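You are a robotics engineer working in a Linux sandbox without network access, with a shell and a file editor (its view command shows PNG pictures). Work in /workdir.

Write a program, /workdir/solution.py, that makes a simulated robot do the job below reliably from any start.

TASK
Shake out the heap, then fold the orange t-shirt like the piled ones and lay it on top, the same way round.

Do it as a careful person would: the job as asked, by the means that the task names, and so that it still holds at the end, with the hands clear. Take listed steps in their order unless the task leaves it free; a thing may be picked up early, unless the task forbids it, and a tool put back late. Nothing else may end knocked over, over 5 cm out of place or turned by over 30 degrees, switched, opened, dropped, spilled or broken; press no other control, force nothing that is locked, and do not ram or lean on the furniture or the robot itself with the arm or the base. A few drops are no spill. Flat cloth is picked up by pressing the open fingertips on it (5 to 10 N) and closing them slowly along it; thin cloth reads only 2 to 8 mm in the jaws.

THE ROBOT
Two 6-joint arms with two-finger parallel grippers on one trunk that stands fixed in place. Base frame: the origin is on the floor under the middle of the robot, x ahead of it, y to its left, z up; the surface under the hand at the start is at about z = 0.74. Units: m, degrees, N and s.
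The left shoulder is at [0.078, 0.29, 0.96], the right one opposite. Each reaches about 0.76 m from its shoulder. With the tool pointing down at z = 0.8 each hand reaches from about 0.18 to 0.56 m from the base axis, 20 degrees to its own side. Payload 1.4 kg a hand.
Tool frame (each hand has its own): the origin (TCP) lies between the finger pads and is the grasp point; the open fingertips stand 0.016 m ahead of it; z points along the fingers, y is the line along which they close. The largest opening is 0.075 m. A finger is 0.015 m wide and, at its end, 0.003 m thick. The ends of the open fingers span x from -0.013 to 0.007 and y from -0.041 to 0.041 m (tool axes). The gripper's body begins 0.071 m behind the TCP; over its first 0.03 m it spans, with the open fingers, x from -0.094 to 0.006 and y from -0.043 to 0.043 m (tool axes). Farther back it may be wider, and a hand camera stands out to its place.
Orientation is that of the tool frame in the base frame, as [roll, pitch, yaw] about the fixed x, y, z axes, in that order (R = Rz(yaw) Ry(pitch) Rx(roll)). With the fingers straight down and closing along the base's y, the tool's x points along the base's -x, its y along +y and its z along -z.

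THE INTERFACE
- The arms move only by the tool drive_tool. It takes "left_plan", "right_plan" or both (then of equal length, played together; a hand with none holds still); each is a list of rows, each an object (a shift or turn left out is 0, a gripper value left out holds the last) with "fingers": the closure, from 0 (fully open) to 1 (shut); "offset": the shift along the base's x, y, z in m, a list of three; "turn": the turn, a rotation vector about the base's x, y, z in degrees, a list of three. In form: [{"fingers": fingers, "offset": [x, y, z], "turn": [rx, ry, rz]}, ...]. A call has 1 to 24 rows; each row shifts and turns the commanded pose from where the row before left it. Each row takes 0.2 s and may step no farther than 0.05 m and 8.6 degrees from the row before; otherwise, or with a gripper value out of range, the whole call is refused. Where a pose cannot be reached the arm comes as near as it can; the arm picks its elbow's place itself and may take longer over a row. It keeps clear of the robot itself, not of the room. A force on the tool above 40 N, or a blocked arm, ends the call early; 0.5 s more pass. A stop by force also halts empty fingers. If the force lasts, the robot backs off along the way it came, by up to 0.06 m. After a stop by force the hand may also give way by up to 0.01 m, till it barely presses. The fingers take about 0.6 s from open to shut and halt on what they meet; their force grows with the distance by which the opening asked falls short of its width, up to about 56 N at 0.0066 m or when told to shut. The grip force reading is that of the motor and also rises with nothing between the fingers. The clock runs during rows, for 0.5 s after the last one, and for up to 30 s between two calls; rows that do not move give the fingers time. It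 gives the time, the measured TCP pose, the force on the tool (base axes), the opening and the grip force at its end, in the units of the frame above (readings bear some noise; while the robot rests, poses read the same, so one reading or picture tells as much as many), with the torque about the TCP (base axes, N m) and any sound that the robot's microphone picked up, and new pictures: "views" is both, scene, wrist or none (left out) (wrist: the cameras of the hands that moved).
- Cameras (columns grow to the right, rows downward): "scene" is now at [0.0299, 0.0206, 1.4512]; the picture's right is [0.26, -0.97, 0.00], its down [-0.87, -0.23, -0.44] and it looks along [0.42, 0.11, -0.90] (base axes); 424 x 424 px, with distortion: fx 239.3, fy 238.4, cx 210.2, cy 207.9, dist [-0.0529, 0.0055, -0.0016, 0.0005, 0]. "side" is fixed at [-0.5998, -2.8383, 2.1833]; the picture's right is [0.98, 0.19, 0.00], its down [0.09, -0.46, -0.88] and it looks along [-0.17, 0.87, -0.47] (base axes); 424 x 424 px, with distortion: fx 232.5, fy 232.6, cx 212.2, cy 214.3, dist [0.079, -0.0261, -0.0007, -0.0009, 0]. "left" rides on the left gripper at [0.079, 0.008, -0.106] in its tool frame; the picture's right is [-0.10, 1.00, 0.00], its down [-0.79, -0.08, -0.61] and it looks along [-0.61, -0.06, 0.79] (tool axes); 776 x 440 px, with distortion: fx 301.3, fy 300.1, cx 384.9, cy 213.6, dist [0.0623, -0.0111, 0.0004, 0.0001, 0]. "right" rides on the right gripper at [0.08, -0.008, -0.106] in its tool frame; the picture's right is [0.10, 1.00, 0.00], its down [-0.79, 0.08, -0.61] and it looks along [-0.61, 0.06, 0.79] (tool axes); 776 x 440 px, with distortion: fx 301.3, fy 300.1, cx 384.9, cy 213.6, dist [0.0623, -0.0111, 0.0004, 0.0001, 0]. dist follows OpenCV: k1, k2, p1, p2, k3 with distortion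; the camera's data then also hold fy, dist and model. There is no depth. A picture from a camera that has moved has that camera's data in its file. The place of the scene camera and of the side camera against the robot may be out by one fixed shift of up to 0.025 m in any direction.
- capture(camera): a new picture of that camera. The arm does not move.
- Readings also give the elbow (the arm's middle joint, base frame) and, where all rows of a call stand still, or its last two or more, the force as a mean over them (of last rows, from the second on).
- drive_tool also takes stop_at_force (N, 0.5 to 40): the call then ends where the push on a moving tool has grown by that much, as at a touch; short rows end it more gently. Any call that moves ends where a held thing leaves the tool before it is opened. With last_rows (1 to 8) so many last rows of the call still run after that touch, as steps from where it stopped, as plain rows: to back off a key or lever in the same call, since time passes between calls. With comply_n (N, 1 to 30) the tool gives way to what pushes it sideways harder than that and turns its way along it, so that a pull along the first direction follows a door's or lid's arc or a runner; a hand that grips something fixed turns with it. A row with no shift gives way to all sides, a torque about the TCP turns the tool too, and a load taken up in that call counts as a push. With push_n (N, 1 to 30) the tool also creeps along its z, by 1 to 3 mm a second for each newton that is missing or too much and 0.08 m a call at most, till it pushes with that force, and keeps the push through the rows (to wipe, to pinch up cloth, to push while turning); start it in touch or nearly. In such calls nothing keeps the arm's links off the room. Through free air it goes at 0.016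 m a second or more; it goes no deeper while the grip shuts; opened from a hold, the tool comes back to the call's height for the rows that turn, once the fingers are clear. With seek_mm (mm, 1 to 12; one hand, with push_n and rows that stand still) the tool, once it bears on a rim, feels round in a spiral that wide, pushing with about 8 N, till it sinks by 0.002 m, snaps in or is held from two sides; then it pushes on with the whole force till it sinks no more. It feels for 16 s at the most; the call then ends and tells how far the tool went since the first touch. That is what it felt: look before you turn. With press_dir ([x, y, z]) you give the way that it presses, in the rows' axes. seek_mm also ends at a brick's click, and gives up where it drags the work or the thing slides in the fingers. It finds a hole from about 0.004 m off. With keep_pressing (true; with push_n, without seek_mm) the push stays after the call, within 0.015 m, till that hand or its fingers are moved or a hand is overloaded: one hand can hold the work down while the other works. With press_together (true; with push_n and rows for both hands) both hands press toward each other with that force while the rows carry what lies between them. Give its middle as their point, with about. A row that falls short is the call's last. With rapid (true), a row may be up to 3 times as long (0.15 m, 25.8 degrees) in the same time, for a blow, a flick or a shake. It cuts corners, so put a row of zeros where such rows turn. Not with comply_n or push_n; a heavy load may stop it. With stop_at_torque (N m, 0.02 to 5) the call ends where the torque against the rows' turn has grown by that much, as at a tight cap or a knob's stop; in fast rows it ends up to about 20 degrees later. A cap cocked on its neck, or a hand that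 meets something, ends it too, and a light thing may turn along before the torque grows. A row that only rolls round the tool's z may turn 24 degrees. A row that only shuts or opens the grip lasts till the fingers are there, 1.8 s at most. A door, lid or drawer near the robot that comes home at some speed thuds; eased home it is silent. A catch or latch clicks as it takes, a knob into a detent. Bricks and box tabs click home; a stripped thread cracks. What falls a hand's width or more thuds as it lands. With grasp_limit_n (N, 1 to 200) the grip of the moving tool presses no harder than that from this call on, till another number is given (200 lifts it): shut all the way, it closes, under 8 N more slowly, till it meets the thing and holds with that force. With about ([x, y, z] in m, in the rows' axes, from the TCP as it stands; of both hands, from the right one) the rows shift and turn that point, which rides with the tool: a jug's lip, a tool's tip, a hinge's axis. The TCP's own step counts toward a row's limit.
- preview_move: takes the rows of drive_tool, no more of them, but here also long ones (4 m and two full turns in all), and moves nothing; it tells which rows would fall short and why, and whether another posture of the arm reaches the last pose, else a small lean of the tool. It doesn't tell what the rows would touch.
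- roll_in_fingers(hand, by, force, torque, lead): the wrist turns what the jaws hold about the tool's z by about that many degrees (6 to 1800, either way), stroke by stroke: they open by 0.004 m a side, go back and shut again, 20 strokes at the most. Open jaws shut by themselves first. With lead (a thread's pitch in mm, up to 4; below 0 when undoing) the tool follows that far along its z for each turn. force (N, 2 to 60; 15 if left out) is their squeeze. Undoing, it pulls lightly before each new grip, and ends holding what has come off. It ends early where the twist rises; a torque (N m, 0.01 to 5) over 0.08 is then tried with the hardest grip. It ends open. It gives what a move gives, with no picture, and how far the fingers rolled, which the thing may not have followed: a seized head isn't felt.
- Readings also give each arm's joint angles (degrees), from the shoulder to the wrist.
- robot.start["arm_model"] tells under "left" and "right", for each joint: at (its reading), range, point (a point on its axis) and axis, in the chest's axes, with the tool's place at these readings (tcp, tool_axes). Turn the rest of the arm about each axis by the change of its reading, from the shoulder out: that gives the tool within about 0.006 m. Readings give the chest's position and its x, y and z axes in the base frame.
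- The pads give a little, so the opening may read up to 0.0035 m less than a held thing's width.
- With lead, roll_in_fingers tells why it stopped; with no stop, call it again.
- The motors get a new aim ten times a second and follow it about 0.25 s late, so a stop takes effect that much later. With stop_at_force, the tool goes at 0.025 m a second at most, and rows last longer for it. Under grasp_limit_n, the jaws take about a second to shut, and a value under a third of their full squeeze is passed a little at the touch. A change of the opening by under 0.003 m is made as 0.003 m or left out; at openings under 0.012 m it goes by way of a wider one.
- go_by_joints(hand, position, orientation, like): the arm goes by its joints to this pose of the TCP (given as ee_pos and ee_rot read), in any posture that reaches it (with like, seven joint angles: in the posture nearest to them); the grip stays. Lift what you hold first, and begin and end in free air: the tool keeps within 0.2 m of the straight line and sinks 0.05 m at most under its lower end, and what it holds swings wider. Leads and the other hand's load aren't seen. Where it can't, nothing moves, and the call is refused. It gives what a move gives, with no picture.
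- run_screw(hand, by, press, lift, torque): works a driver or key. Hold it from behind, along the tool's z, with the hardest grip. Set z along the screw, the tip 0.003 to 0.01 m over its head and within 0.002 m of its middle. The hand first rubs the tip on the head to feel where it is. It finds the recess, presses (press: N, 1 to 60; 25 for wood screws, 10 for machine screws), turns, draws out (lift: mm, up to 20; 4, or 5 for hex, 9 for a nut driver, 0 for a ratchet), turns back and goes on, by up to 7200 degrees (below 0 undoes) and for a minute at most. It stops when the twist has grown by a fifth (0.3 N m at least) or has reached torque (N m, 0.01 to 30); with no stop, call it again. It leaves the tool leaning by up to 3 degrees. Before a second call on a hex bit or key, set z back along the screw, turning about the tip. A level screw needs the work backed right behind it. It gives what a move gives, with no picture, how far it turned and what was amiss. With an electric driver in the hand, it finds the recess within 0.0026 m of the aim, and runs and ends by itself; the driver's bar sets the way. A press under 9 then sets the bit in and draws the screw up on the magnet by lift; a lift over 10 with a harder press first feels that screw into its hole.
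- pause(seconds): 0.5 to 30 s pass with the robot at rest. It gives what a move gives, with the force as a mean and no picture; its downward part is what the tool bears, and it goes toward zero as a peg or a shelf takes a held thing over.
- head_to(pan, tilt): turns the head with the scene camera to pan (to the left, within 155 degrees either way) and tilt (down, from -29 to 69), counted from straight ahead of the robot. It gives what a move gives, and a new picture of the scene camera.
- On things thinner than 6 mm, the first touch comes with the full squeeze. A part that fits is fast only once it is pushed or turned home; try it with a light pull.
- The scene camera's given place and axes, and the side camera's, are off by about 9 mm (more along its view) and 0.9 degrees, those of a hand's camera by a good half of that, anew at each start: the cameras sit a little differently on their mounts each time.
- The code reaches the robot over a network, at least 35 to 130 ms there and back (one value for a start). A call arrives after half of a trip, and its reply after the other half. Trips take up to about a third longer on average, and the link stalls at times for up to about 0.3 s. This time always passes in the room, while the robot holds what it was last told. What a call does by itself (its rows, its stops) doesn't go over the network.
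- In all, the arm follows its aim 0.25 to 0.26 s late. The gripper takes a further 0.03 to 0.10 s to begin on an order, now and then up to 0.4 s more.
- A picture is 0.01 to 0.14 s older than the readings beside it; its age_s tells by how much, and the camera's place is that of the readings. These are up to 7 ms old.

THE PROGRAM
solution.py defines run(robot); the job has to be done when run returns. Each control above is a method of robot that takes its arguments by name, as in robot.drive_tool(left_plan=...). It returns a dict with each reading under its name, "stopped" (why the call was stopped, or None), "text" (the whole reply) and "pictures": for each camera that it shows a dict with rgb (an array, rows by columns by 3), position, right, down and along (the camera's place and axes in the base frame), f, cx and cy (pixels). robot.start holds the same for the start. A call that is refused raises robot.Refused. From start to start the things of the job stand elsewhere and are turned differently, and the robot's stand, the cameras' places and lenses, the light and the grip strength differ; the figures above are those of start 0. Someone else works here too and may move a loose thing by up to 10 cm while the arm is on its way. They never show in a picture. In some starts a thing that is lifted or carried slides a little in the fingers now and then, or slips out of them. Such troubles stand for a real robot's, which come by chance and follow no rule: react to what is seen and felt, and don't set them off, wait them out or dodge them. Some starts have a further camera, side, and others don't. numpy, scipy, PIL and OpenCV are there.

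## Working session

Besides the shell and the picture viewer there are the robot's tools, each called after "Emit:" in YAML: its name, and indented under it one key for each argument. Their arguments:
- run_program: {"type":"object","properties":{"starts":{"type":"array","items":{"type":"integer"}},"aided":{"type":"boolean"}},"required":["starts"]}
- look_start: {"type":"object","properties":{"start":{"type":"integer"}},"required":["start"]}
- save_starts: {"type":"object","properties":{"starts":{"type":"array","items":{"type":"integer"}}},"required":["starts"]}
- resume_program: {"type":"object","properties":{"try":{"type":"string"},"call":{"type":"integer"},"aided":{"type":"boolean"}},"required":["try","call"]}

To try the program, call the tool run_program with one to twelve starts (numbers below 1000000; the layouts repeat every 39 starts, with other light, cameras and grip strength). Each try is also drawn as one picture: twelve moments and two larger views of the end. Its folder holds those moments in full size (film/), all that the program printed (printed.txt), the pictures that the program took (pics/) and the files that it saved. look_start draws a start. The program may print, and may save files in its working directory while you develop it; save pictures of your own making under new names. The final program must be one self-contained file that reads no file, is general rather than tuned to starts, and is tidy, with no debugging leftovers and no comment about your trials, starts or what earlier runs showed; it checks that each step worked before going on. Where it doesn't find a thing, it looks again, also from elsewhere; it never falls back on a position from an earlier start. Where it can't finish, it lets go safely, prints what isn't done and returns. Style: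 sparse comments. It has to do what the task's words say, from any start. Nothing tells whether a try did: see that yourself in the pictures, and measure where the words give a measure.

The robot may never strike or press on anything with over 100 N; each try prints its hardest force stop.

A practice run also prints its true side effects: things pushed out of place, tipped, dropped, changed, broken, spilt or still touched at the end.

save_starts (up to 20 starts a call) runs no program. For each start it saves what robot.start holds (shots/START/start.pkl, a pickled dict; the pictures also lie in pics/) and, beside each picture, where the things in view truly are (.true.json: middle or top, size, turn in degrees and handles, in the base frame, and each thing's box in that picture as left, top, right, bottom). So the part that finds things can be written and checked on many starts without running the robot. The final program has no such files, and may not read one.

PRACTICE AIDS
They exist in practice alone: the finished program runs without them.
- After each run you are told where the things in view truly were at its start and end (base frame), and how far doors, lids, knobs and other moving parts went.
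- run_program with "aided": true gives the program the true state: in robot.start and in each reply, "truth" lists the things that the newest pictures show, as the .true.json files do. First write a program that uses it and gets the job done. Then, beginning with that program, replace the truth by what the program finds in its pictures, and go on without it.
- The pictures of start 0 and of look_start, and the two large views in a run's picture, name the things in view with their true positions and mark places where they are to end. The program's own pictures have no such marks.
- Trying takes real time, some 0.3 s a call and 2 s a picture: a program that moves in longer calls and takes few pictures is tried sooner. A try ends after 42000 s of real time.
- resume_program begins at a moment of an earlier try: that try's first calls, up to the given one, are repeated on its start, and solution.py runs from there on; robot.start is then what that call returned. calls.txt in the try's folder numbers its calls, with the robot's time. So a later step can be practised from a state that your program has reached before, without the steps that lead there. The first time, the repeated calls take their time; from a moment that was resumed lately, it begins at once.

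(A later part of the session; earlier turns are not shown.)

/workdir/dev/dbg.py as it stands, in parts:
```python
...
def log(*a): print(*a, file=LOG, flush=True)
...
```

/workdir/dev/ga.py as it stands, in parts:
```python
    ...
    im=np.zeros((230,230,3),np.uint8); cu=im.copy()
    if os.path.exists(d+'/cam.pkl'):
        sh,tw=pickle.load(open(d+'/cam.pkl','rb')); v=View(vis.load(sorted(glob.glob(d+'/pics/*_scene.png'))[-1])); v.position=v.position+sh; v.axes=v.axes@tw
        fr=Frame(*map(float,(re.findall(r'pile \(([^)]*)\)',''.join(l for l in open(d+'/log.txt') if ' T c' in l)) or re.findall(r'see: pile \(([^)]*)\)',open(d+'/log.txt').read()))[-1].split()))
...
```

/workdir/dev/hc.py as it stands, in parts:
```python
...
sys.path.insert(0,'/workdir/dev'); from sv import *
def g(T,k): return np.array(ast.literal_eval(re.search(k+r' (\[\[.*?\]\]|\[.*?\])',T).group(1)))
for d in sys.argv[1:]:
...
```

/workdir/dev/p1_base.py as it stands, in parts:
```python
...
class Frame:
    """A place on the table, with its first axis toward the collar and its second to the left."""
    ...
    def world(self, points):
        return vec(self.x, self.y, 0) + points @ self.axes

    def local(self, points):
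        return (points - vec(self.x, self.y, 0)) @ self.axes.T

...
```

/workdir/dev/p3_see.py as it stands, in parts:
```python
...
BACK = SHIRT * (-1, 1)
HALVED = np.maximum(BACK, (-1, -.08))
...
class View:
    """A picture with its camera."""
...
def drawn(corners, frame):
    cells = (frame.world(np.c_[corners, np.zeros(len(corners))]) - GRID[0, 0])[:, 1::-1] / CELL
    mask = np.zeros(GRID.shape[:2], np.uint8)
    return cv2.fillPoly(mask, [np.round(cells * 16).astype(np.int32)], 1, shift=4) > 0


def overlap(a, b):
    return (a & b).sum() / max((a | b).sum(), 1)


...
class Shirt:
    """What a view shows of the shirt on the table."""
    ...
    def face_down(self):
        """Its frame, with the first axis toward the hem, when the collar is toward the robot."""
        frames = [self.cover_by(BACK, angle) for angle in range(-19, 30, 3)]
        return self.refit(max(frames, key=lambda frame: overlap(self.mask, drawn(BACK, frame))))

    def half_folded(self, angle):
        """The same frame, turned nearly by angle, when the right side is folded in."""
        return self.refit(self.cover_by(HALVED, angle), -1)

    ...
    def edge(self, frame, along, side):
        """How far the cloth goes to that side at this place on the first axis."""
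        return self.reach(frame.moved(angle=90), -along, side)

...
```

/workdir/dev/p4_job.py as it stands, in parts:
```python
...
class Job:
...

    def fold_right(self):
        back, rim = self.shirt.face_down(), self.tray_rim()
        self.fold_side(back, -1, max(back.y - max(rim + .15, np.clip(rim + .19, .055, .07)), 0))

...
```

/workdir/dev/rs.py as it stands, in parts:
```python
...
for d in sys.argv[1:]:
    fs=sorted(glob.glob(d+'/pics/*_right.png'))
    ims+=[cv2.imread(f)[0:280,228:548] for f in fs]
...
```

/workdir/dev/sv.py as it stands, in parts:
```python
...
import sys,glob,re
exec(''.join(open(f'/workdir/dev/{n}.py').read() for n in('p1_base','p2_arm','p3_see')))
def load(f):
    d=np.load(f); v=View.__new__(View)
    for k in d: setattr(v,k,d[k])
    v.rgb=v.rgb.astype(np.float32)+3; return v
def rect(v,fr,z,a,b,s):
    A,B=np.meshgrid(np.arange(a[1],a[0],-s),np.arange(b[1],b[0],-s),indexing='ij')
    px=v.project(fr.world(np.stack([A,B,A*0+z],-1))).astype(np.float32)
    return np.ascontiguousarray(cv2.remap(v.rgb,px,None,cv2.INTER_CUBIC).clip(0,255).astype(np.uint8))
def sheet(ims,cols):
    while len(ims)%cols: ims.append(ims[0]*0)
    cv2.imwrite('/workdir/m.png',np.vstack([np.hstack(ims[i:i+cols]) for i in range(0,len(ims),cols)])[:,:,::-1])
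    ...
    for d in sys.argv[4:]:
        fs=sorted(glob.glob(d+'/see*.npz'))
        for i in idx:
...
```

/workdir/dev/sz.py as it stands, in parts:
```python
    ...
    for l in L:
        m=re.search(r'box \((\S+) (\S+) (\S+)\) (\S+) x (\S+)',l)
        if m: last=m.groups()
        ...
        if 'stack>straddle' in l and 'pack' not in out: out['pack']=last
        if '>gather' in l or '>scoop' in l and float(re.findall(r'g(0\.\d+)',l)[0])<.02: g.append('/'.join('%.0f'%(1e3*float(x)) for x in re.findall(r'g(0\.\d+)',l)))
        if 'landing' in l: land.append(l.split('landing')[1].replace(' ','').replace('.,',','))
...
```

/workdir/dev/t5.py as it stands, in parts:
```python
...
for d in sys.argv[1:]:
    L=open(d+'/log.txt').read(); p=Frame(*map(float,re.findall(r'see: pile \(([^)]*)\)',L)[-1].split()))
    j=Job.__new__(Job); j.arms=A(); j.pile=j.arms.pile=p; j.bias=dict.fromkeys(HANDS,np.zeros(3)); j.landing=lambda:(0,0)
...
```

View /workdir/runs/057_start62/film.png

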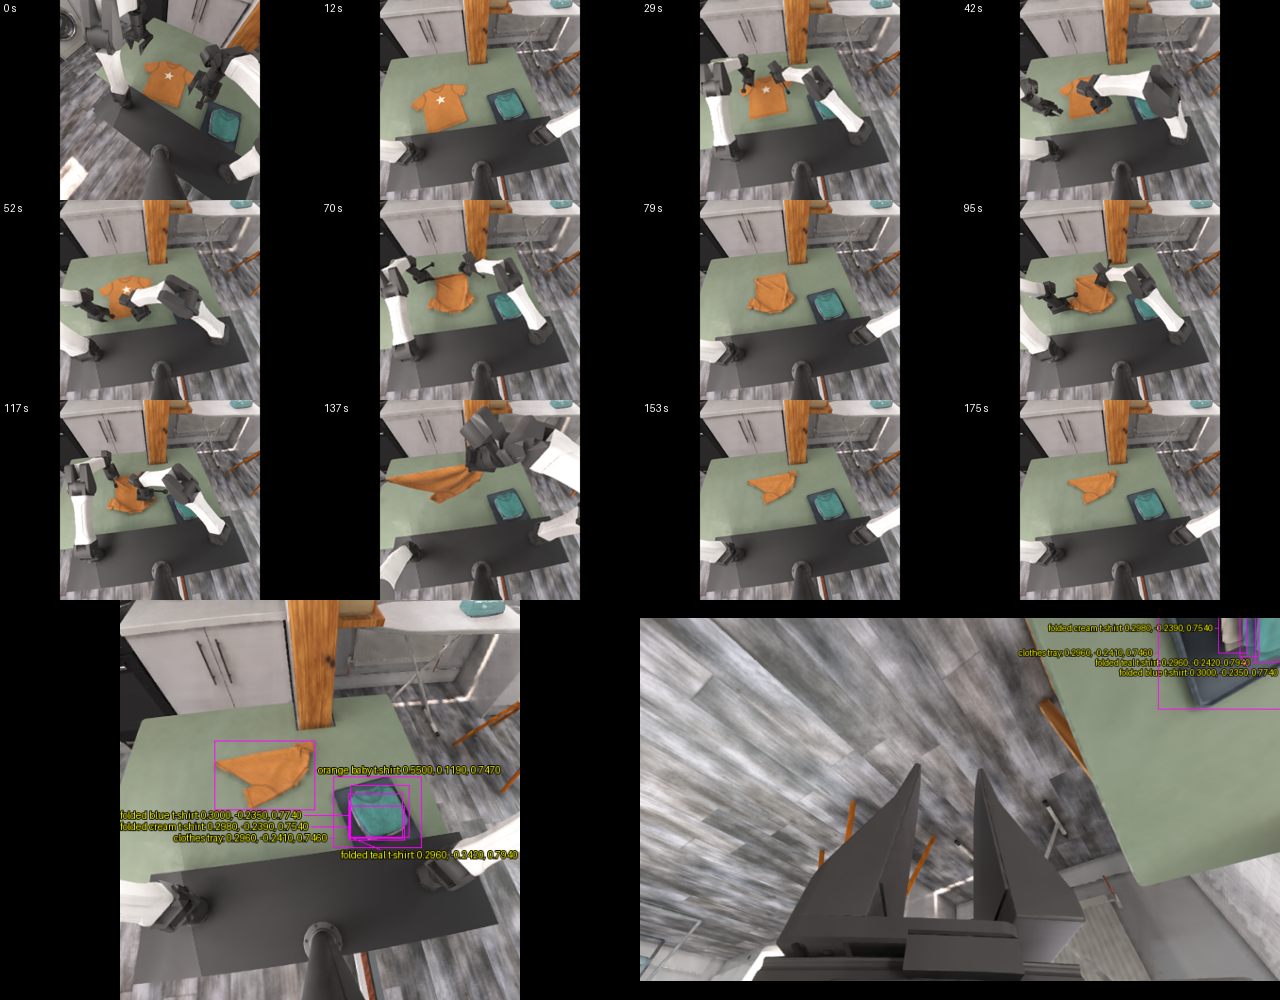

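```bash
cd /workdir; grep -B1 -A1 "^032" runs/057_start62/log.txt | cut -c1-400; cat dev/sv.py; cat > dev/fd.py <<'E'
# fd.py dirs : the shirt right after the first lay
import sys,glob,re
sys.path.insert(0,'/workdir/dev'); from sv import *
ims=[]
for d in sys.argv[1:]:
    L=[l for l in open(d+'/log.txt') if re.match(r'\d\d\d ',l)]
    k=[int(l[:3]) for l in L if 'shake_out>carry' in l]
    if not k: continue
    fs=[f for f in sorted(glob.glob(d+'/see*.npz')) if int(f[-7:-4])>k[0]]
    if not fs: continue
    v=load(fs[0]); sh=Shirt(v); b=sh.face_down()
    im=rect(v,Frame(0,0,0),.746,(.2,.72),(-.12,.4),.002).copy()
    P=b.world(np.c_[BACK,np.zeros(len(BACK))]); cv2.polylines(im,[np.c_[(.4-P[:,1])/.002,(.72-P[:,0])/.002].astype(np.int32)],True,(0,255,255),1)
    o=overlap(sh.mask,drawn(BACK,b)); cv2.putText(im,'%s %.2f %.3f'%(d[5:].replace('_start','/'),o,sh.area),(2,12),0,.45,(255,255,0),1); ims.append(im)
sheet(ims,5)
E
python3 dev/fd.py runs/057_start{62,60,61,63,64,65,68,69,43,41,52} runs/054_start{20,21,22,23,24,25,26,27,28}
```

```text
031 look>park>travel             t=79/425 | l [0.254 0.52  0.958] e[ 4  0 -2] F[3 2 0] g0.0300 | r [ 0.201 -0.58   0.98 ] e[1 0 0] F[ 2 -4  2] g0.0305
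032 look                         t=0/425
      T c [0.465, 0.141, 0.746] top 0.785 open 0.92 neck [0.304, 0.122, 0.747] own [[0.624, 0.273, 0.756], [0.641, 0.044, 0.754], [0.379, -0.005, 0.779], [0.358, 0.313, 0.744]] pile (0.296 -0.242 9.0) corners [[0.363, 0.323, 0.742], [0.382, -0.021, 0.762], [0.645, 0.038, 0.743], [0.629, 0.279, 0.752]]
# sv.py mode idx cols dirs : calibrated top views; mode t (table) or p (pile)
import sys,glob,re
exec(''.join(open(f'/workdir/dev/{n}.py').read() for n in('p1_base','p2_arm','p3_see')))
def load(f):
    d=np.load(f); v=View.__new__(View)
    for k in d: setattr(v,k,d[k])
    v.rgb=v.rgb.astype(np.float32)+3; return v
def rect(v,fr,z,a,b,s):
    A,B=np.meshgrid(np.arange(a[1],a[0],-s),np.arange(b[1],b[0],-s),indexing='ij')
    px=v.project(fr.world(np.stack([A,B,A*0+z],-1))).astype(np.float32)
    return np.ascontiguousarray(cv2.remap(v.rgb,px,None,cv2.INTER_CUBIC).clip(0,255).astype(np.uint8))
def sheet(ims,cols):
    while len(ims)%cols: ims.append(ims[0]*0)
    cv2.imwrite('/workdir/m.png',np.vstack([np.hstack(ims[i:i+cols]) for i in range(0,len(ims),cols)])[:,:,::-1])
if __name__=='__main__':
    mode=sys.argv[1]; idx=eval(sys.argv[2]+','); ims=[]
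    for d in sys.argv[4:]:
        fs=sorted(glob.glob(d+'/see*.npz'))
        for i in idx:
            f=fs[min(i,len(fs)-1)]; v=load(f)
            im=rect(v,Frame(0,0,0),.746,(.2,.7),(-.16,.38),.0015)
            cv2.putText(im,d.split('start')[-1]+':'+f[-7:-4],(2,12),0,.45,(255,255,0),1); ims.append(im)
    sheet(ims,int(sys.argv[3]))
```

View /workdir/m.png

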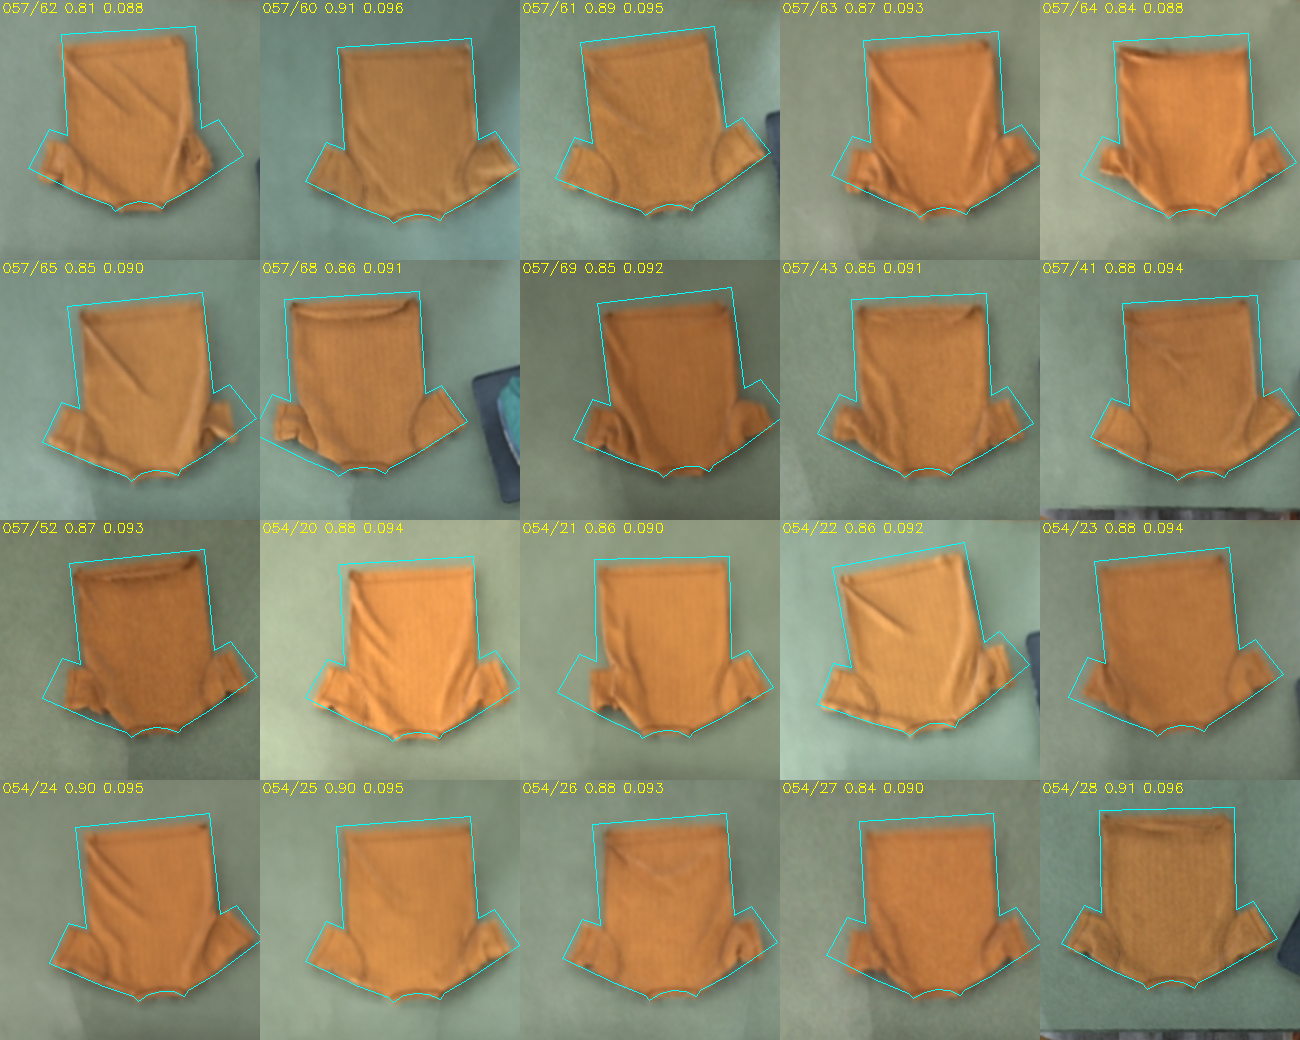

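```bash
cd /workdir; cat > dev/cs.py <<'E'
# cs.py dirs : state cues for every look
import sys,glob,re
sys.path.insert(0,'/workdir/dev'); from sv import *
from multiprocessing import Pool
def one(d):
    L=[l for l in open(d+'/log.txt') if re.match(r'\d\d\d ',l)]; out=[]
    for f in sorted(glob.glob(d+'/see*.npz')):
        n=int(f[-7:-4]); prev=[l.split()[1].split('>')[0] for l in L if int(l[:3])<=n and not l.split()[1].startswith('look')]
        if not prev or prev[-1] not in('shake_out','smooth','fold_right'): continue
        sh=Shirt(load(f))
        if sh.star is not None or sh.rise: continue
        b=sh.face_down(); h=sh.half_folded(b.angle)
        out.append((prev[-1],f[5:],overlap(sh.mask,drawn(BACK,b)),overlap(sh.mask,drawn(HALVED,h)),sh.edge(b,.12,1)-sh.edge(b,.12,-1),sh.edge(b,.17,1)-sh.edge(b,.17,-1),sh.area))
    return out
R=sum(Pool(8).map(one,sys.argv[1:]),[])
for k in('shake_out','smooth','fold_right'):
    A=np.array([r[2:] for r in R if r[0]==k]); print(k,len(A)); print(np.percentile(np.c_[A,A[:,0]-A[:,1]],[0,5,50,95,100],axis=0).round(3))
for r in R:
    if '057_start62' in r[1]: print(r[:2],np.round(r[2:],3))
E
python3 dev/cs.py runs/057_start{62,63,64,65,68,69,43,41,52} runs/054_* runs/052_* runs/051_*; grep -A60 "stack>gather" runs/057_start52/log.txt | cut -c1-250 | head -32
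```

```text
shake_out 46
[[ 0.576  0.588  0.111  0.028  0.063 -0.031]
 [ 0.815  0.742  0.246  0.246  0.087  0.019]
 [ 0.869  0.788  0.253  0.252  0.093  0.08 ]
 [ 0.907  0.811  0.259  0.258  0.096  0.141]
 [ 0.912  0.846  0.26   0.26   0.096  0.149]]
smooth 44
[[0.825 0.718 0.25  0.243 0.088 0.093]
 [0.848 0.721 0.253 0.248 0.089 0.102]
 [0.895 0.744 0.258 0.254 0.096 0.149]
 [0.915 0.763 0.261 0.259 0.098 0.176]
 [0.924 0.772 0.262 0.26  0.098 0.179]]
fold_right 44
[[ 0.633  0.818  0.18   0.139  0.067 -0.203]
 [ 0.638  0.832  0.183  0.164  0.068 -0.201]
 [ 0.666  0.858  0.19   0.182  0.071 -0.192]
 [ 0.706  0.902  0.199  0.194  0.075 -0.18 ]
 [ 0.72   0.907  0.215  0.195  0.077 -0.156]]
('shake_out', '057_start62/see032.npz') [0.814 0.846 0.245 0.248 0.088]
('shake_out', '057_start62/see061.npz') [0.576 0.588 0.111 0.028 0.063]
088 stack>gather                 t=227/1533 | l [0.387 0.09  0.75 ] e[ 5 -5 10] F[4 0 2] g0.0078 | r [0.4   0.011 0.749] e[ 8  3 12] F[6 0 2] g0.0076
089 stack>swing>carry            t=230/1625 | l [0.313 0.086 0.983] e[-4 -1 -4] F[ 2  1 -2] g0.0074 | r [ 0.332 -0.003  0.979] e[-1 -2 -7] F[ 2  0 -1] g0.0072
      T c [0.314, 0.05, 0.936] top 1.01 open 0.09 neck [0.323, 0.041, 0.85] own [[0.321, 0.028, 0.856], [0.292, 0.058, 0.855], [0.321, 0.073, 0.939], [0.299, 0.059, 0.947]] pile (0.324 -0.296 27.0) corners [[0.27, 0.09, 0.859], [0.301, -0.025, 0.873]
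090 stack>drape>swing>carry      t=234/1748 | l [ 0.351 -0.227  0.99 ] e[-1 -1  3] F[ 1  0 -1] g0.0074 | r [ 0.393 -0.303  0.984] e[-4  2 -1] F[-3  3  1] g0.0070
      T c [0.369, -0.255, 0.94] top 1.004 open 0.1 neck [0.39, -0.258, 0.862] own [[0.391, -0.268, 0.86], [0.357, -0.251, 0.852], [0.368, -0.231, 0.948], [0.348, -0.249, 0.947]] pile (0.324 -0.296 27.0) corners [[0.32, -0.207, 0.997], [0.407, -0.33, 
091 stack>drape>swing>carry      t=238/1935 | l [ 0.247 -0.279  0.845] e[ 0 -3  9] F[ 2 -1  1] g0.0072 | r [ 0.291 -0.357  0.838] e[-1 -1  4] F[0 1 2] g0.0070
      T c [0.295, -0.295, 0.826] top 0.865 open 0.22 neck [0.378, -0.268, 0.808] own [[0.364, -0.28, 0.824], [0.348, -0.256, 0.817], [0.282, -0.272, 0.831], [0.276, -0.294, 0.813]] pile (0.324 -0.296 27.0) corners [[0.234, -0.262, 0.85], [0.27, -0.37
       landing [0. 0.]
092 stack>drape                  t=244/2124 | l [ 0.245 -0.278  0.851] e[-2 -1  5] F[-1  2 -1] g0.0302 | r [ 0.291 -0.357  0.841] e[ 0 -2 -3] F[ 1 -1 -2] g0.0300
093 stack>drape>let_go           t=245/2154 | l [ 0.245 -0.278  0.85 ] e[-2 -1  5] F[-2  5  0] g0.0302 | r [ 0.291 -0.357  0.841] e[ 0 -2 -3] F[ 1 -1 -2] g0.0300
094 stack>drape>let_go           t=247/2211 | l [ 0.234 -0.232  0.944] e[ 0 -1 -6] F[ 0  1 -2] g0.0302 | r [ 0.283 -0.411  0.926] e[ 0 -1 -6] F[ 0  0 -2] g0.0300
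095 look>park>travel             t=252/2214 | l [0.25  0.522 0.963] e[0 2 3] F[3 2 1] g0.0302 | r [ 0.202 -0.58   0.973] e[ 2  0 -7] F[ 0  1 -2] g0.0300
096 look                         t=0/2216
      T c [0.292, -0.296, 0.823] top 0.851 open 0.24 neck [0.377, -0.269, 0.808] own [[0.363, -0.28, 0.824], [0.348, -0.256, 0.817], [0.283, -0.271, 0.831], [0.276, -0.293, 0.813]] pile (0.324 -0.296 27.0) corners [[0.212, -0.278, 0.842], [0.257, -0.
    see: pile (0.318 -0.298 25.7) state 6 area 0.0268 | pile err [-6.  1.] -1.3
097 pat>report>travel            t=255/2219 | r [ 0.291 -0.313  0.918] e[ 0 -1 -2] F[ 5 -1  1] g0.0747
      T c [0.292, -0.296, 0.823] top 0.851 open 0.24 neck [0.377, -0.269, 0.808] own [[0.363, -0.28, 0.824], [0.348, -0.256, 0.817], [0.283, -0.271, 0.831], [0.276, -0.293, 0.813]] pile (0.324 -0.296 27.0) corners [[0.212, -0.278, 0.842], [0.257, -0.
098 pat>pat>travel               t=256/2220 | r [ 0.293 -0.312  0.92 ] e[-3 -2 -1] F[-5 -1 -2] g0.0747
099 pat>pat                      t=256/2221 | r [ 0.298 -0.312  0.874] e[ 3 -3  3] F[1 0 2] g0.0557
100 pat>pat                      t=260/2308 | r [ 0.296 -0.311  0.82 ] e[ 1 -2  9] F[ 0 -1  6] g0.0555
101 pat>pat                      t=261/2352 | r [ 0.292 -0.311  0.865] e[-3 -2 -6] F[-1 -1 -2] g0.0557
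102 pat>pat                      t=262/2353 | r [ 0.268 -0.307  0.869] e[ 1 -4 -2] F[4 0 1] g0.0557
103 pat>pat                      t=265/2418 | r [ 0.269 -0.306  0.818] e[ 2 -3  7] F[0 0 7] g0.0557
104 pat>pat                      t=266/2455 | r [ 0.265 -0.305  0.867] e[-2 -2 -4] F[ 0  0 -2] g0.0557
105 pat>pat                      t=267/2455 | r [ 0.282 -0.336  0.87 ] e[-1 -1 -1] F[-4  1 -1] g0.0557
106 pat>pat                      t=270/2541 | r [ 0.284 -0.337  0.815] e[ 2 -1  4] F[1 1 3] g0.0555
107 pat>pat                      t=272/2571 | r [ 0.279 -0.337  0.866] e[-3 -1 -5] F[ 1  1 -3] g0.0557
108 pat>pat                      t=273/2572 | r [ 0.279 -0.337  0.918] e[-4 -1 -3] F[ 0  0 -3] g0.0557
109 pat>report>travel            t=274/2574 | r [ 0.291 -0.316  0.92 ] e[ 0 -5  0] F[1 0 0] g0.0747
      T c [0.289, -0.298, 0.819] top 0.844 open 0.25 neck [0.37, -0.274, 0.809] own [[0.359, -0.283, 0.827], [0.349, -0.256, 0.818], [0.28, -0.271, 0.829], [0.275, -0.292, 0.813]] pile (0.324 -0.296 27.0) corners [[0.206, -0.274, 0.838], [0.248, -0.3
110 look>park>travel             t=276/2576 | l [0.248 0.521 0.963] e[-2  1  3] F[1 1 1] g0.0302 | r [ 0.198 -0.583  0.981] e[-2 -3  1] F[-2  2 -2] g0.0747
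111 look                         t=0/2576
```

```bash
cd /workdir; cat > dev/pp.py <<'E'
# pp.py dirs : before and after the pat (wrist), the end from the scene camera
import sys,glob,re,pickle,os
sys.path.insert(0,'/workdir/dev'); from sv import *
import vis
rows=[]
for d in sys.argv[1:]:
    if not os.path.exists(d+'/cam.pkl'): continue
    fs=sorted(glob.glob(d+'/pics/*_right.png'))
    cu=[cv2.resize(cv2.imread(f)[0:290,243:533][::-1,::-1,::-1],(210,210),interpolation=cv2.INTER_AREA) for f in fs[-4:-2]]
    cu=[(c*(110/c.mean())).clip(0,255).astype(np.uint8) for c in cu]
    sh,tw=pickle.load(open(d+'/cam.pkl','rb')); v=View(vis.load(sorted(glob.glob(d+'/pics/*_scene.png'))[-1])); v.position=v.position+sh; v.axes=v.axes@tw
    fr=Frame(*map(float,re.findall(r'see: pile \(([^)]*)\)',open(d+'/log.txt').read())[-1].split()))
    s=.28/210; im=rect(v,fr,.82,(-.14,.14),(-.14,.14),s)[:210,:210].copy()
    for e,c in ((0,(0,255,255)),(.025,(255,0,255))):
        cv2.rectangle(im,(int((.14-.0815-e)/s),int((.14-.089-e)/s)),(int((.14+.0815+e)/s),int((.14+.089+e)/s)),c,1)
    r=np.ascontiguousarray(np.hstack(cu+[im])); cv2.putText(r,d.split('start')[-1],(2,12),0,.45,(255,255,0),1); rows.append(r)
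sheet(rows,2)
E
python3 dev/pp.py runs/057_start{61,63,64,65,68,69,43,41,52}
```

```text
(no output)
```

View /workdir/m.png

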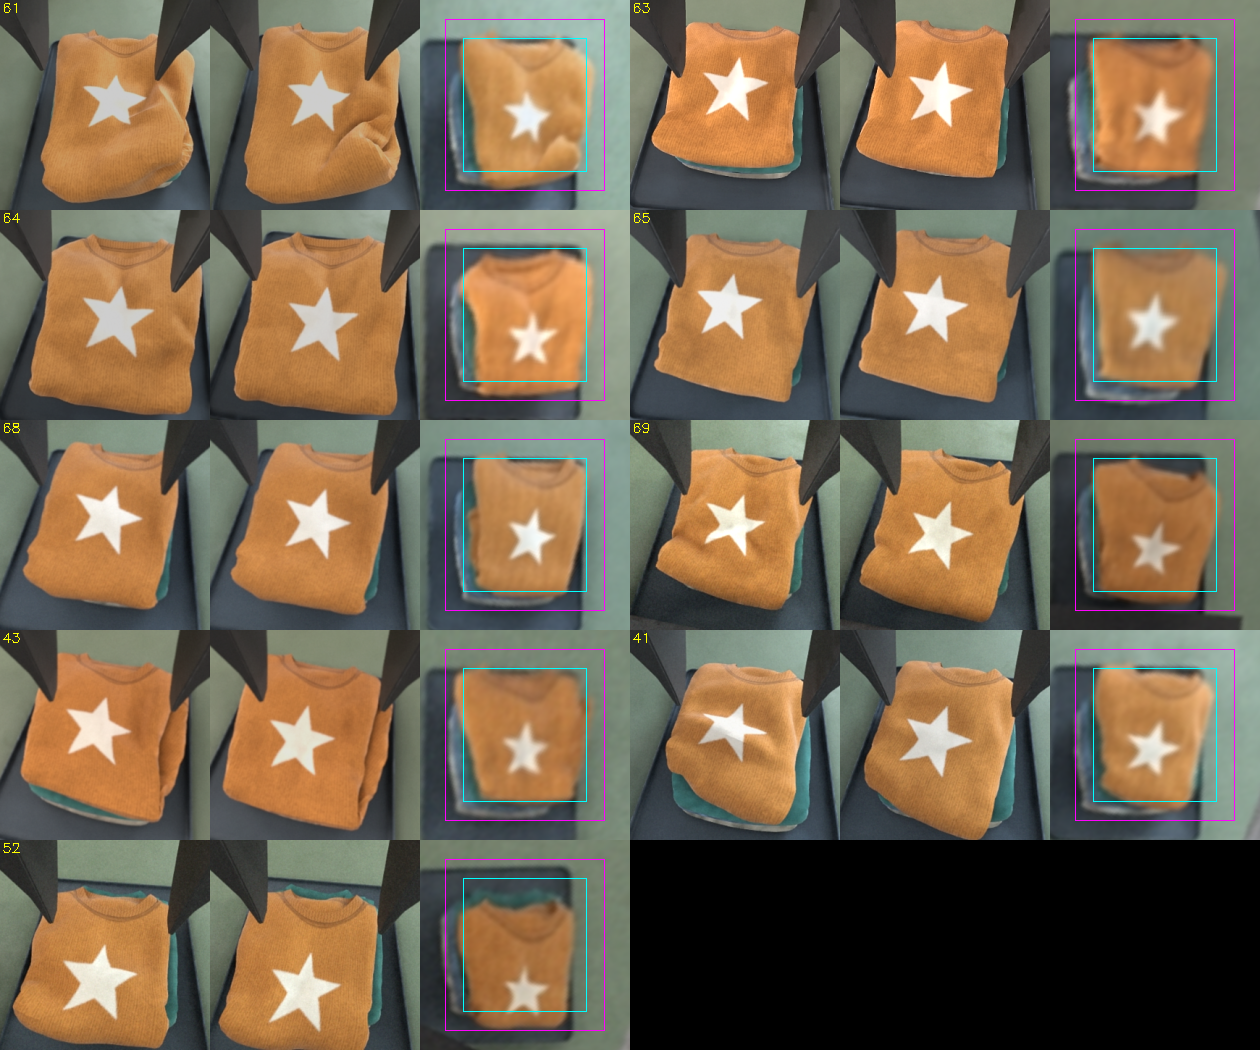

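```bash
cd /workdir; cat dev/ld.py; cat dev/t5.py; grep -h "landing" runs/057_start{61,63,64,65,68,69,43,41,52}/log.txt
```

```text
# ld.py idx dirs : scene pictures (from the end) in the pile's frame
import sys,glob,re,pickle,os
sys.path.insert(0,'/workdir/dev'); from sv import *
import vis
ims=[]
for d in sys.argv[2:]:
  if not os.path.exists(d+'/cam.pkl'): continue
  for i in eval(sys.argv[1]+','):
    sh,tw=pickle.load(open(d+'/cam.pkl','rb')); v=View(vis.load(sorted(glob.glob(d+'/pics/*_scene.png'))[i])); v.position=v.position+sh; v.axes=v.axes@tw
    fr=Frame(*map(float,re.findall(r'see: pile \(([^)]*)\)',open(d+'/log.txt').read())[-1].split()))
    s=.3/200; im=rect(v,fr,.825,(-.15,.15),(-.15,.15),s)[:200,:200].copy()
    cv2.rectangle(im,(int((.15-.0815)/s),int((.15-.089)/s)),(int((.15+.0815)/s),int((.15+.089)/s)),(0,255,255),1)
    cv2.putText(im,d.split('start')[-1],(2,12),0,.45,(255,255,0),1); ims.append(im)
sheet(ims,6)
# t5.py dirs : attitudes at the end of the drape
import sys,re
exec(''.join(open(f'/workdir/dev/{n}.py').read() for n in('p1_base','p2_arm','p3_see','p4_job')))
class A(Arms):
    def __init__(s): s.pile=None; s.log=[]
    def carry(s,*w,**k): s.aim=w[-1]; s.log.append(w[-1])
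    def play(s,*a,**k): pass
    def let_go(s): pass
for d in sys.argv[1:]:
    L=open(d+'/log.txt').read(); p=Frame(*map(float,re.findall(r'see: pile \(([^)]*)\)',L)[-1].split()))
    j=Job.__new__(Job); j.arms=A(); j.pile=j.arms.pile=p; j.bias=dict.fromkeys(HANDS,np.zeros(3)); j.landing=lambda:(0,0)
    g=Frame(.34,.05,5); j.arms.aim=j.arms.arrange(astride(g,.99,.051,10)); j.drape(g,.051,.09,PILE_TOP+.185)
    s='%-4s(%.2f %.2f %3d)'%(d.split('start')[-1],p.x,p.y,p.angle)
    for h in HANDS:
        R=p.axes@j.arms.aim[h][1]; y=R[:,1]*np.sign(R[0,1]+R[2,1]); z=R[:,2]
        s+=' | %s pitch %3d yskew %3d lean %3d'%(h[0],np.degrees(np.arctan2(y[2],y[0])),np.degrees(np.arcsin(y[1])),np.degrees(np.arcsin(-z[1]*SIDE[h])))
    l=[l for l in L.split('\n') if 'drape>swing' in l][-1]
    print(s,[(p.local(np.array(m.split(),float))*1e3-(0,0,804)).round().astype(int).tolist() for m in re.findall(r'\| [lr] \[([^\]]*)\]',l)],re.findall(r' e(\[[^\]]*\])',l))
       landing [ 14. -25.]
       landing [ 6. -7.]
       landing [0. 3.]
       landing [0. 0.]
       landing [0. 0.]
       landing [ 11. -10.]
       landing [0. 0.]
       landing [-1.  6.]
       landing [ -5. -17.]
       landing [ 4. -1.]
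       landing [0. 0.]
```

```bash
cd /workdir; cat > dev/le2.py <<'E'
# le2.py dirs : raw scene picture at the first drape end, pile outline drawn
import sys,glob,re,pickle,os,json
sys.path.insert(0,'/workdir/dev'); from sv import *
import vis
ims=[]
for d in sys.argv[1:]:
    if not os.path.exists(d+'/cam.pkl'): continue
    fs=sorted(glob.glob(d+'/pics/*_scene.png')); i=-6 if '057' in d else -3
    sh,tw=pickle.load(open(d+'/cam.pkl','rb')); v=View(vis.load(fs[i])); v.position=v.position+sh; v.axes=v.axes@tw
    fr=Frame(*map(float,re.findall(r'see: pile \(([^)]*)\)',open(d+'/log.txt').read())[-1].split()))
    s=.4/250; im=rect(v,fr,.815,(-.2,.2),(-.2,.2),s)[:250,:250].copy()
    cv2.rectangle(im,(int((.2-.0815)/s),int((.2-.089)/s)),(int((.2+.0815)/s),int((.2+.089)/s)),(0,255,255),1)
    cv2.putText(im,d.split('start')[-1],(2,12),0,.45,(255,255,0),1); ims.append(im)
sheet(ims,5)
E
python3 dev/le2.py runs/057_start{63,64,65,69,52} runs/054_start{21,23,24,25,30}; python3 dev/t5.py runs/057_start{63,64,65,69,52,68,43,41}
```

```text
63  (0.33 -0.40  11) | l pitch  38 yskew -23 lean  51 | r pitch  52 yskew   0 lean  32 [[-55, 46, 39], [-54, -42, 42]] ['[ 2 -2 -1]', '[-3  0  1]']
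64  (0.31 -0.29   1) | l pitch  20 yskew -18 lean  25 | r pitch  40 yskew  14 lean  48 [[-56, 39, 42], [-57, -46, 29]] ['[  6 -10  12]', '[2 2 5]']
65  (0.36 -0.41 -11) | l pitch  51 yskew   0 lean  46 | r pitch  44 yskew   4 lean  31 [[-59, 47, 33], [-55, -49, 42]] ['[ 4 -3 -6]', '[ 0 -1  1]']
69  (0.28 -0.34   3) | l pitch -17 yskew   5 lean  38 | r pitch  46 yskew  40 lean  39 [[-51, 41, 47], [-51, -42, 37]] ['[ 3 -7 15]', '[0 4 5]']
52  (0.32 -0.30  25) | l pitch   6 yskew -18 lean  33 | r pitch  52 yskew   0 lean  32 [[-56, 48, 41], [-50, -41, 34]] ['[ 0 -3  9]', '[-1 -1  4]']
68  (0.38 -0.17  15) | l pitch  51 yskew   0 lean  31 | r pitch  52 yskew   0 lean  37 [[-71, 46, 34], [-69, -47, 34]] ['[ 3 -4  6]', '[-3  2 -3]']
43  (0.42 -0.26  15) | l pitch  52 yskew   0 lean  32 | r pitch  52 yskew   0 lean  32 [[-58, 42, 42], [-52, -55, 35]] ['[ 0 -8 11]', '[2 0 0]']
41  (0.41 -0.27  19) | l pitch  52 yskew   0 lean  32 | r pitch  52 yskew   0 lean  32 [[-56, 48, 41], [-46, -42, 34]] ['[ 2 -1  9]', '[2 3 3]']
```

View /workdir/m.png

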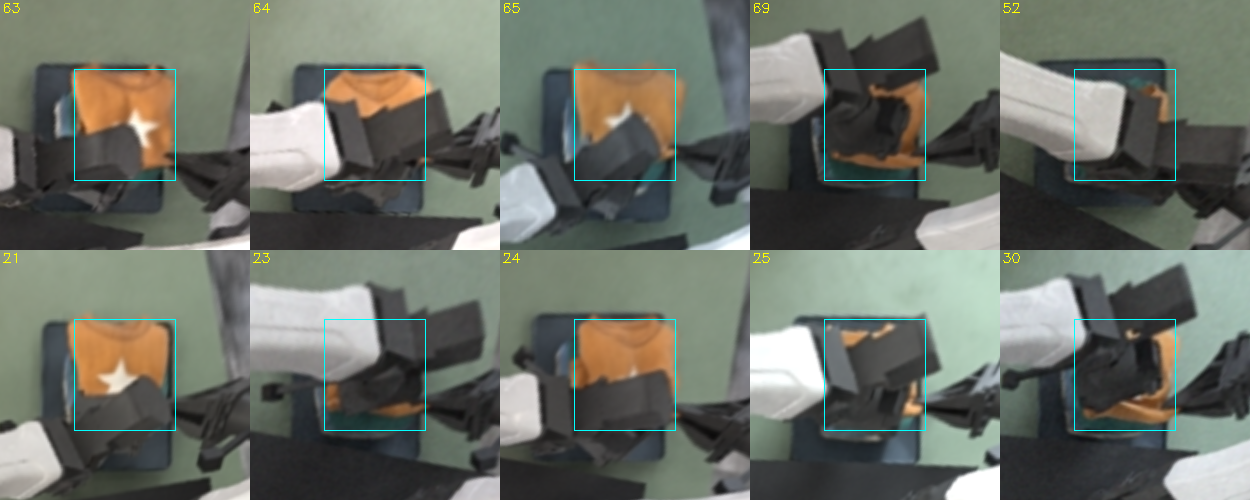

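```bash
cd /workdir; cat > dev/hg.py <<'E'
# hg.py dirs : from the fingertips to the neck: on the table, hanging, draped, end
import sys,re,numpy as np,ast
sys.path.insert(0,'/workdir/dev'); from sv import *
def g(T,k): return np.array(ast.literal_eval(re.search(k+r' (\[\[.*?\]\]|\[.*?\])',T).group(1)))
def pts(l): return np.array([m.split() for m in re.findall(r'\| [lr] \[([^\]]*)\]',l)],float)
print('run      len  tip-edge tip-neck | hang | first drape: tips neck diff | end neck fold len  hem')
for d in sys.argv[1:]:
    L=open(d+'/log.txt').read().split('\n')
    try:
        i=[i for i,l in enumerate(L) if 'stack>gather' in l][-1]
        j=[k for k in range(i) if ' box ' in L[k]][-1]; m=re.search(r'box \((\S+) (\S+) (\S+)\) (\S+) x',L[j]); f=Frame(*map(float,m.groups()[:3])); ln=float(m.group(4))
        tip=f.local(pts(L[i]).mean(0))[0]; nk=f.local(g(L[j-1],'neck'))[0]
        T=[k for k in range(i,len(L)) if ' T c' in L[k]]
        hang=pts(L[T[0]-1])[:,2].mean()-g(L[T[0]],'neck')[2]
        k=[k for k in T if 'landing' in L[k+1]][0]; p=Frame(*map(float,re.search(r'pile \(([^)]*)\)',L[k]).group(1).split()))
        t1=p.local(pts(L[k-1]).mean(0))[0]; n1=p.local(g(L[k],'neck'))[0]
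        e=[k for k in T if 'look' in L[k-1]][0]; c=p.local(g(L[e],'corners'))[:,0]; n2=p.local(g(L[e],'neck'))[0]
        print('%-8s %3.0f  %4.0f %4.0f | %4.0f | %4.0f %4.0f %4.0f | %4.0f %4.0f %4.0f %4.0f'%(d[5:].replace('_start','/'),*(1e3*np.array([ln,ln/2-tip,tip-nk,hang,t1,n1,n1-t1,n2,c.min(),n2-c.min(),p.local(g(L[e],'own')[:2])[:,0].mean()]))),L[k+1].split('landing')[1],'(%.2f %.2f %d)'%(p.x,p.y,p.angle),re.findall(r'g(0\.\d+)',L[i]))
    except Exception as x: pass
E
python3 dev/hg.py runs/057_* runs/052_*
```

```text
run      len  tip-edge tip-neck | hang | first drape: tips neck diff | end neck fold len  hem
057/41   176    31  134 |  155 |  -61   79  139 |   86  -88  175   48  [ -5. -17.] (0.42 -0.26 20) ['0.0071', '0.0053']
057/43   179    25  141 |  155 |  -52   93  145 |   95  -81  175   53  [-1.  6.] (0.42 -0.26 13) ['0.0080', '0.0058']
057/52   175    29  114 |  131 |  -59   61  120 |   59  -98  158   41  [0. 0.] (0.32 -0.30 27) ['0.0078', '0.0076']
057/61   198    29  155 |  171 |  -59   99  157 |   98  -95  193    1  [ 14. -25.] (0.38 -0.24 11) ['0.0070', '0.0063']
057/63   184    26  143 |  170 |  -59   96  155 |   97  -78  175   43  [0. 3.] (0.34 -0.40 10) ['0.0070', '0.0062']
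057/64   187    28  145 |  156 |  -60   85  145 |   86  -96  182   35  [0. 0.] (0.31 -0.29 1) ['0.0075', '0.0068']
057/65   186    29  140 |  167 |  -64   95  159 |   96  -91  186   36  [0. 0.] (0.36 -0.41 -13) ['0.0086', '0.0062']
057/68   185    27  148 |  175 |  -61  102  163 |   96  -90  186   30  [ 11. -10.] (0.39 -0.16 14) ['0.0070', '0.0048']
057/69   180    29  137 |  155 |  -57   78  135 |   79  -96  176   36  [0. 0.] (0.28 -0.33 3) ['0.0073', '0.0068']
```

```bash
cd /workdir; grep -E "see:|MISS|gather" runs/057_start52/log.txt | cut -c1-170;  grep -E "see:|MISS|gather" runs/057_start41/log.txt | cut -c1-170; python3 dev/ga.py runs/057_start{52,41,69,64}
```

```text
    see: pile (0.357 -0.307 27.1) state 1 area 0.1051 spread (0.439 0.127 -7.5) ov 0.970 hem [-0.22, -0.22, -0.211] | pile err [ 24. -25.] 0.1 neck [95.  1.] open 1.00 to
    see: pile (0.325 -0.295 27.1) state 1 area 0.1051 spread (0.407 0.139 -7.5) ov 0.970 hem [-0.22, -0.22, -0.211] | pile err [1. 0.] 0.1 neck [128.  -7.] open 1.00 top 
    see: pile (0.318 -0.298 26.7) state 1 area 0.1029 spread (0.404 0.133 -8.5) ov 0.971 hem [-0.219, -0.218, -0.209] | pile err [-6.  1.] -0.3 neck [130.   2.] open 1.00
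    see: pile (0.318 -0.298 27.5) state 1 area 0.1032 spread (0.502 0.118 -3.7) ov 0.977 hem [-0.219, -0.22, -0.22] | pile err [-7.  1.] 0.5 neck [128.   3.] open 1.00 to
    see: pile (0.318 -0.298 26.9) state 2 area 0.0927 | pile err [-7.  1.] -0.1
    see: pile (0.318 -0.298 26.8) state 2 area 0.0959 | pile err [-6.  1.] -0.2
    see: pile (0.318 -0.298 27.1) state 3 area 0.0716 | pile err [-6.  1.] 0.1
    see: pile (0.318 -0.299 27.0) state 4 area 0.0443 box (0.435 0.058 10.4) 0.343 x 0.136 | pile err [-7.  1.] -0.0
074 fold_hem>gather              t=193/1213 | l [0.582 0.112 0.747] e[ 1 -1 14] F[0 1 2] g0.0055 | r [0.584 0.064 0.747] e[ 5 -3 14] F[-5 -3  5] g0.0059
    see: pile (0.318 -0.298 25.7) state 5 area 0.0251 box (0.336 0.040 7.9) 0.175 x 0.153 | pile err [-6.  1.] -1.3
088 stack>gather                 t=227/1533 | l [0.387 0.09  0.75 ] e[ 5 -5 10] F[4 0 2] g0.0078 | r [0.4   0.011 0.749] e[ 8  3 12] F[6 0 2] g0.0076
    see: pile (0.318 -0.298 25.7) state 6 area 0.0268 | pile err [-6.  1.] -1.3
    see: pile (0.318 -0.298 25.7) state 6 area 0.0270 | pile err [-6.  1.] -1.3
    see: pile (0.435 -0.274 20.4) state 1 area 0.1048 spread (0.559 0.195 7.4) ov 0.975 hem [-0.22, -0.22, -0.221] | pile err [ 10. -16.] 0.4 neck [107.   9.] open 1.00 t
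    see: pile (0.433 -0.278 20.4) state 1 area 0.1048 spread (0.557 0.191 7.4) ov 0.975 hem [-0.22, -0.22, -0.221] | pile err [  7. -19.] 0.4 neck [109.  13.] open 1.00 t
    see: pile (0.415 -0.267 19.8) state 1 area 0.1022 spread (0.545 0.195 6.4) ov 0.969 hem [-0.218, -0.219, -0.219] | pile err [-7. -2.] -0.2 neck [121.  10.] open 1.00 
    see: pile (0.414 -0.267 19.7) state 2 area 0.0939 | pile err [-7. -3.] -0.3
    see: pile (0.414 -0.267 19.6) state 2 area 0.0932 | pile err [-7. -2.] -0.4
    see: pile (0.414 -0.267 19.6) state 3 area 0.0692 box (0.452 0.090 -5.7) 0.338 x 0.225 | pile err [-7. -2.] -0.4
    see: pile (0.414 -0.267 19.6) state 4 area 0.0404 box (0.439 0.053 7.2) 0.339 x 0.123 | pile err [-7. -2.] -0.4
061 fold_hem>gather              t=162/898 | l [0.588 0.098 0.754] e[ 5  4 16] F[-3  1  4] g0.0029 | r [0.589 0.056 0.749] e[ 4  0 14] F[-6 -3  4] g0.0041
    see: pile (0.414 -0.267 19.7) state 5 area 0.0230 box (0.353 0.041 4.1) 0.176 x 0.136 | pile err [-7. -2.] -0.3
075 stack>gather                 t=196/1267 | l [0.398 0.085 0.752] e[ 9 -5  9] F[3 0 3] g0.0084 | r [0.421 0.003 0.746] e[15  3 10] F[6 1 1] g0.0029
   MISSED the fingers got no hold of the fold
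    see: pile (0.414 -0.267 19.7) state 5 area 0.0228 box (0.353 0.042 4.7) 0.176 x 0.135 | pile err [-7. -3.] -0.3
089 stack>gather                 t=226/1545 | l [0.426 0.088 0.751] e[10 -3  9] F[ 4 -1  3] g0.0025 | r [0.418 0.004 0.747] e[13  4 10] F[6 0 2] g0.0052
   MISSED the fingers got no hold of the fold
    see: pile (0.414 -0.267 19.6) state 5 area 0.0228 box (0.354 0.044 3.9) 0.176 x 0.135 | pile err [-7. -3.] -0.4
101 stack>gather                 t=251/1797 | l [0.404 0.089 0.752] e[ 7 -1 10] F[4 1 3] g0.0071 | r [0.417 0.005 0.746] e[11  5 10] F[5 2 2] g0.0053
    see: pile (0.414 -0.267 19.6) state 6 area 0.0256 | pile err [-6. -3.] -0.4
    see: pile (0.414 -0.267 19.6) state 6 area 0.0271 | pile err [-6. -3.] -0.4
```

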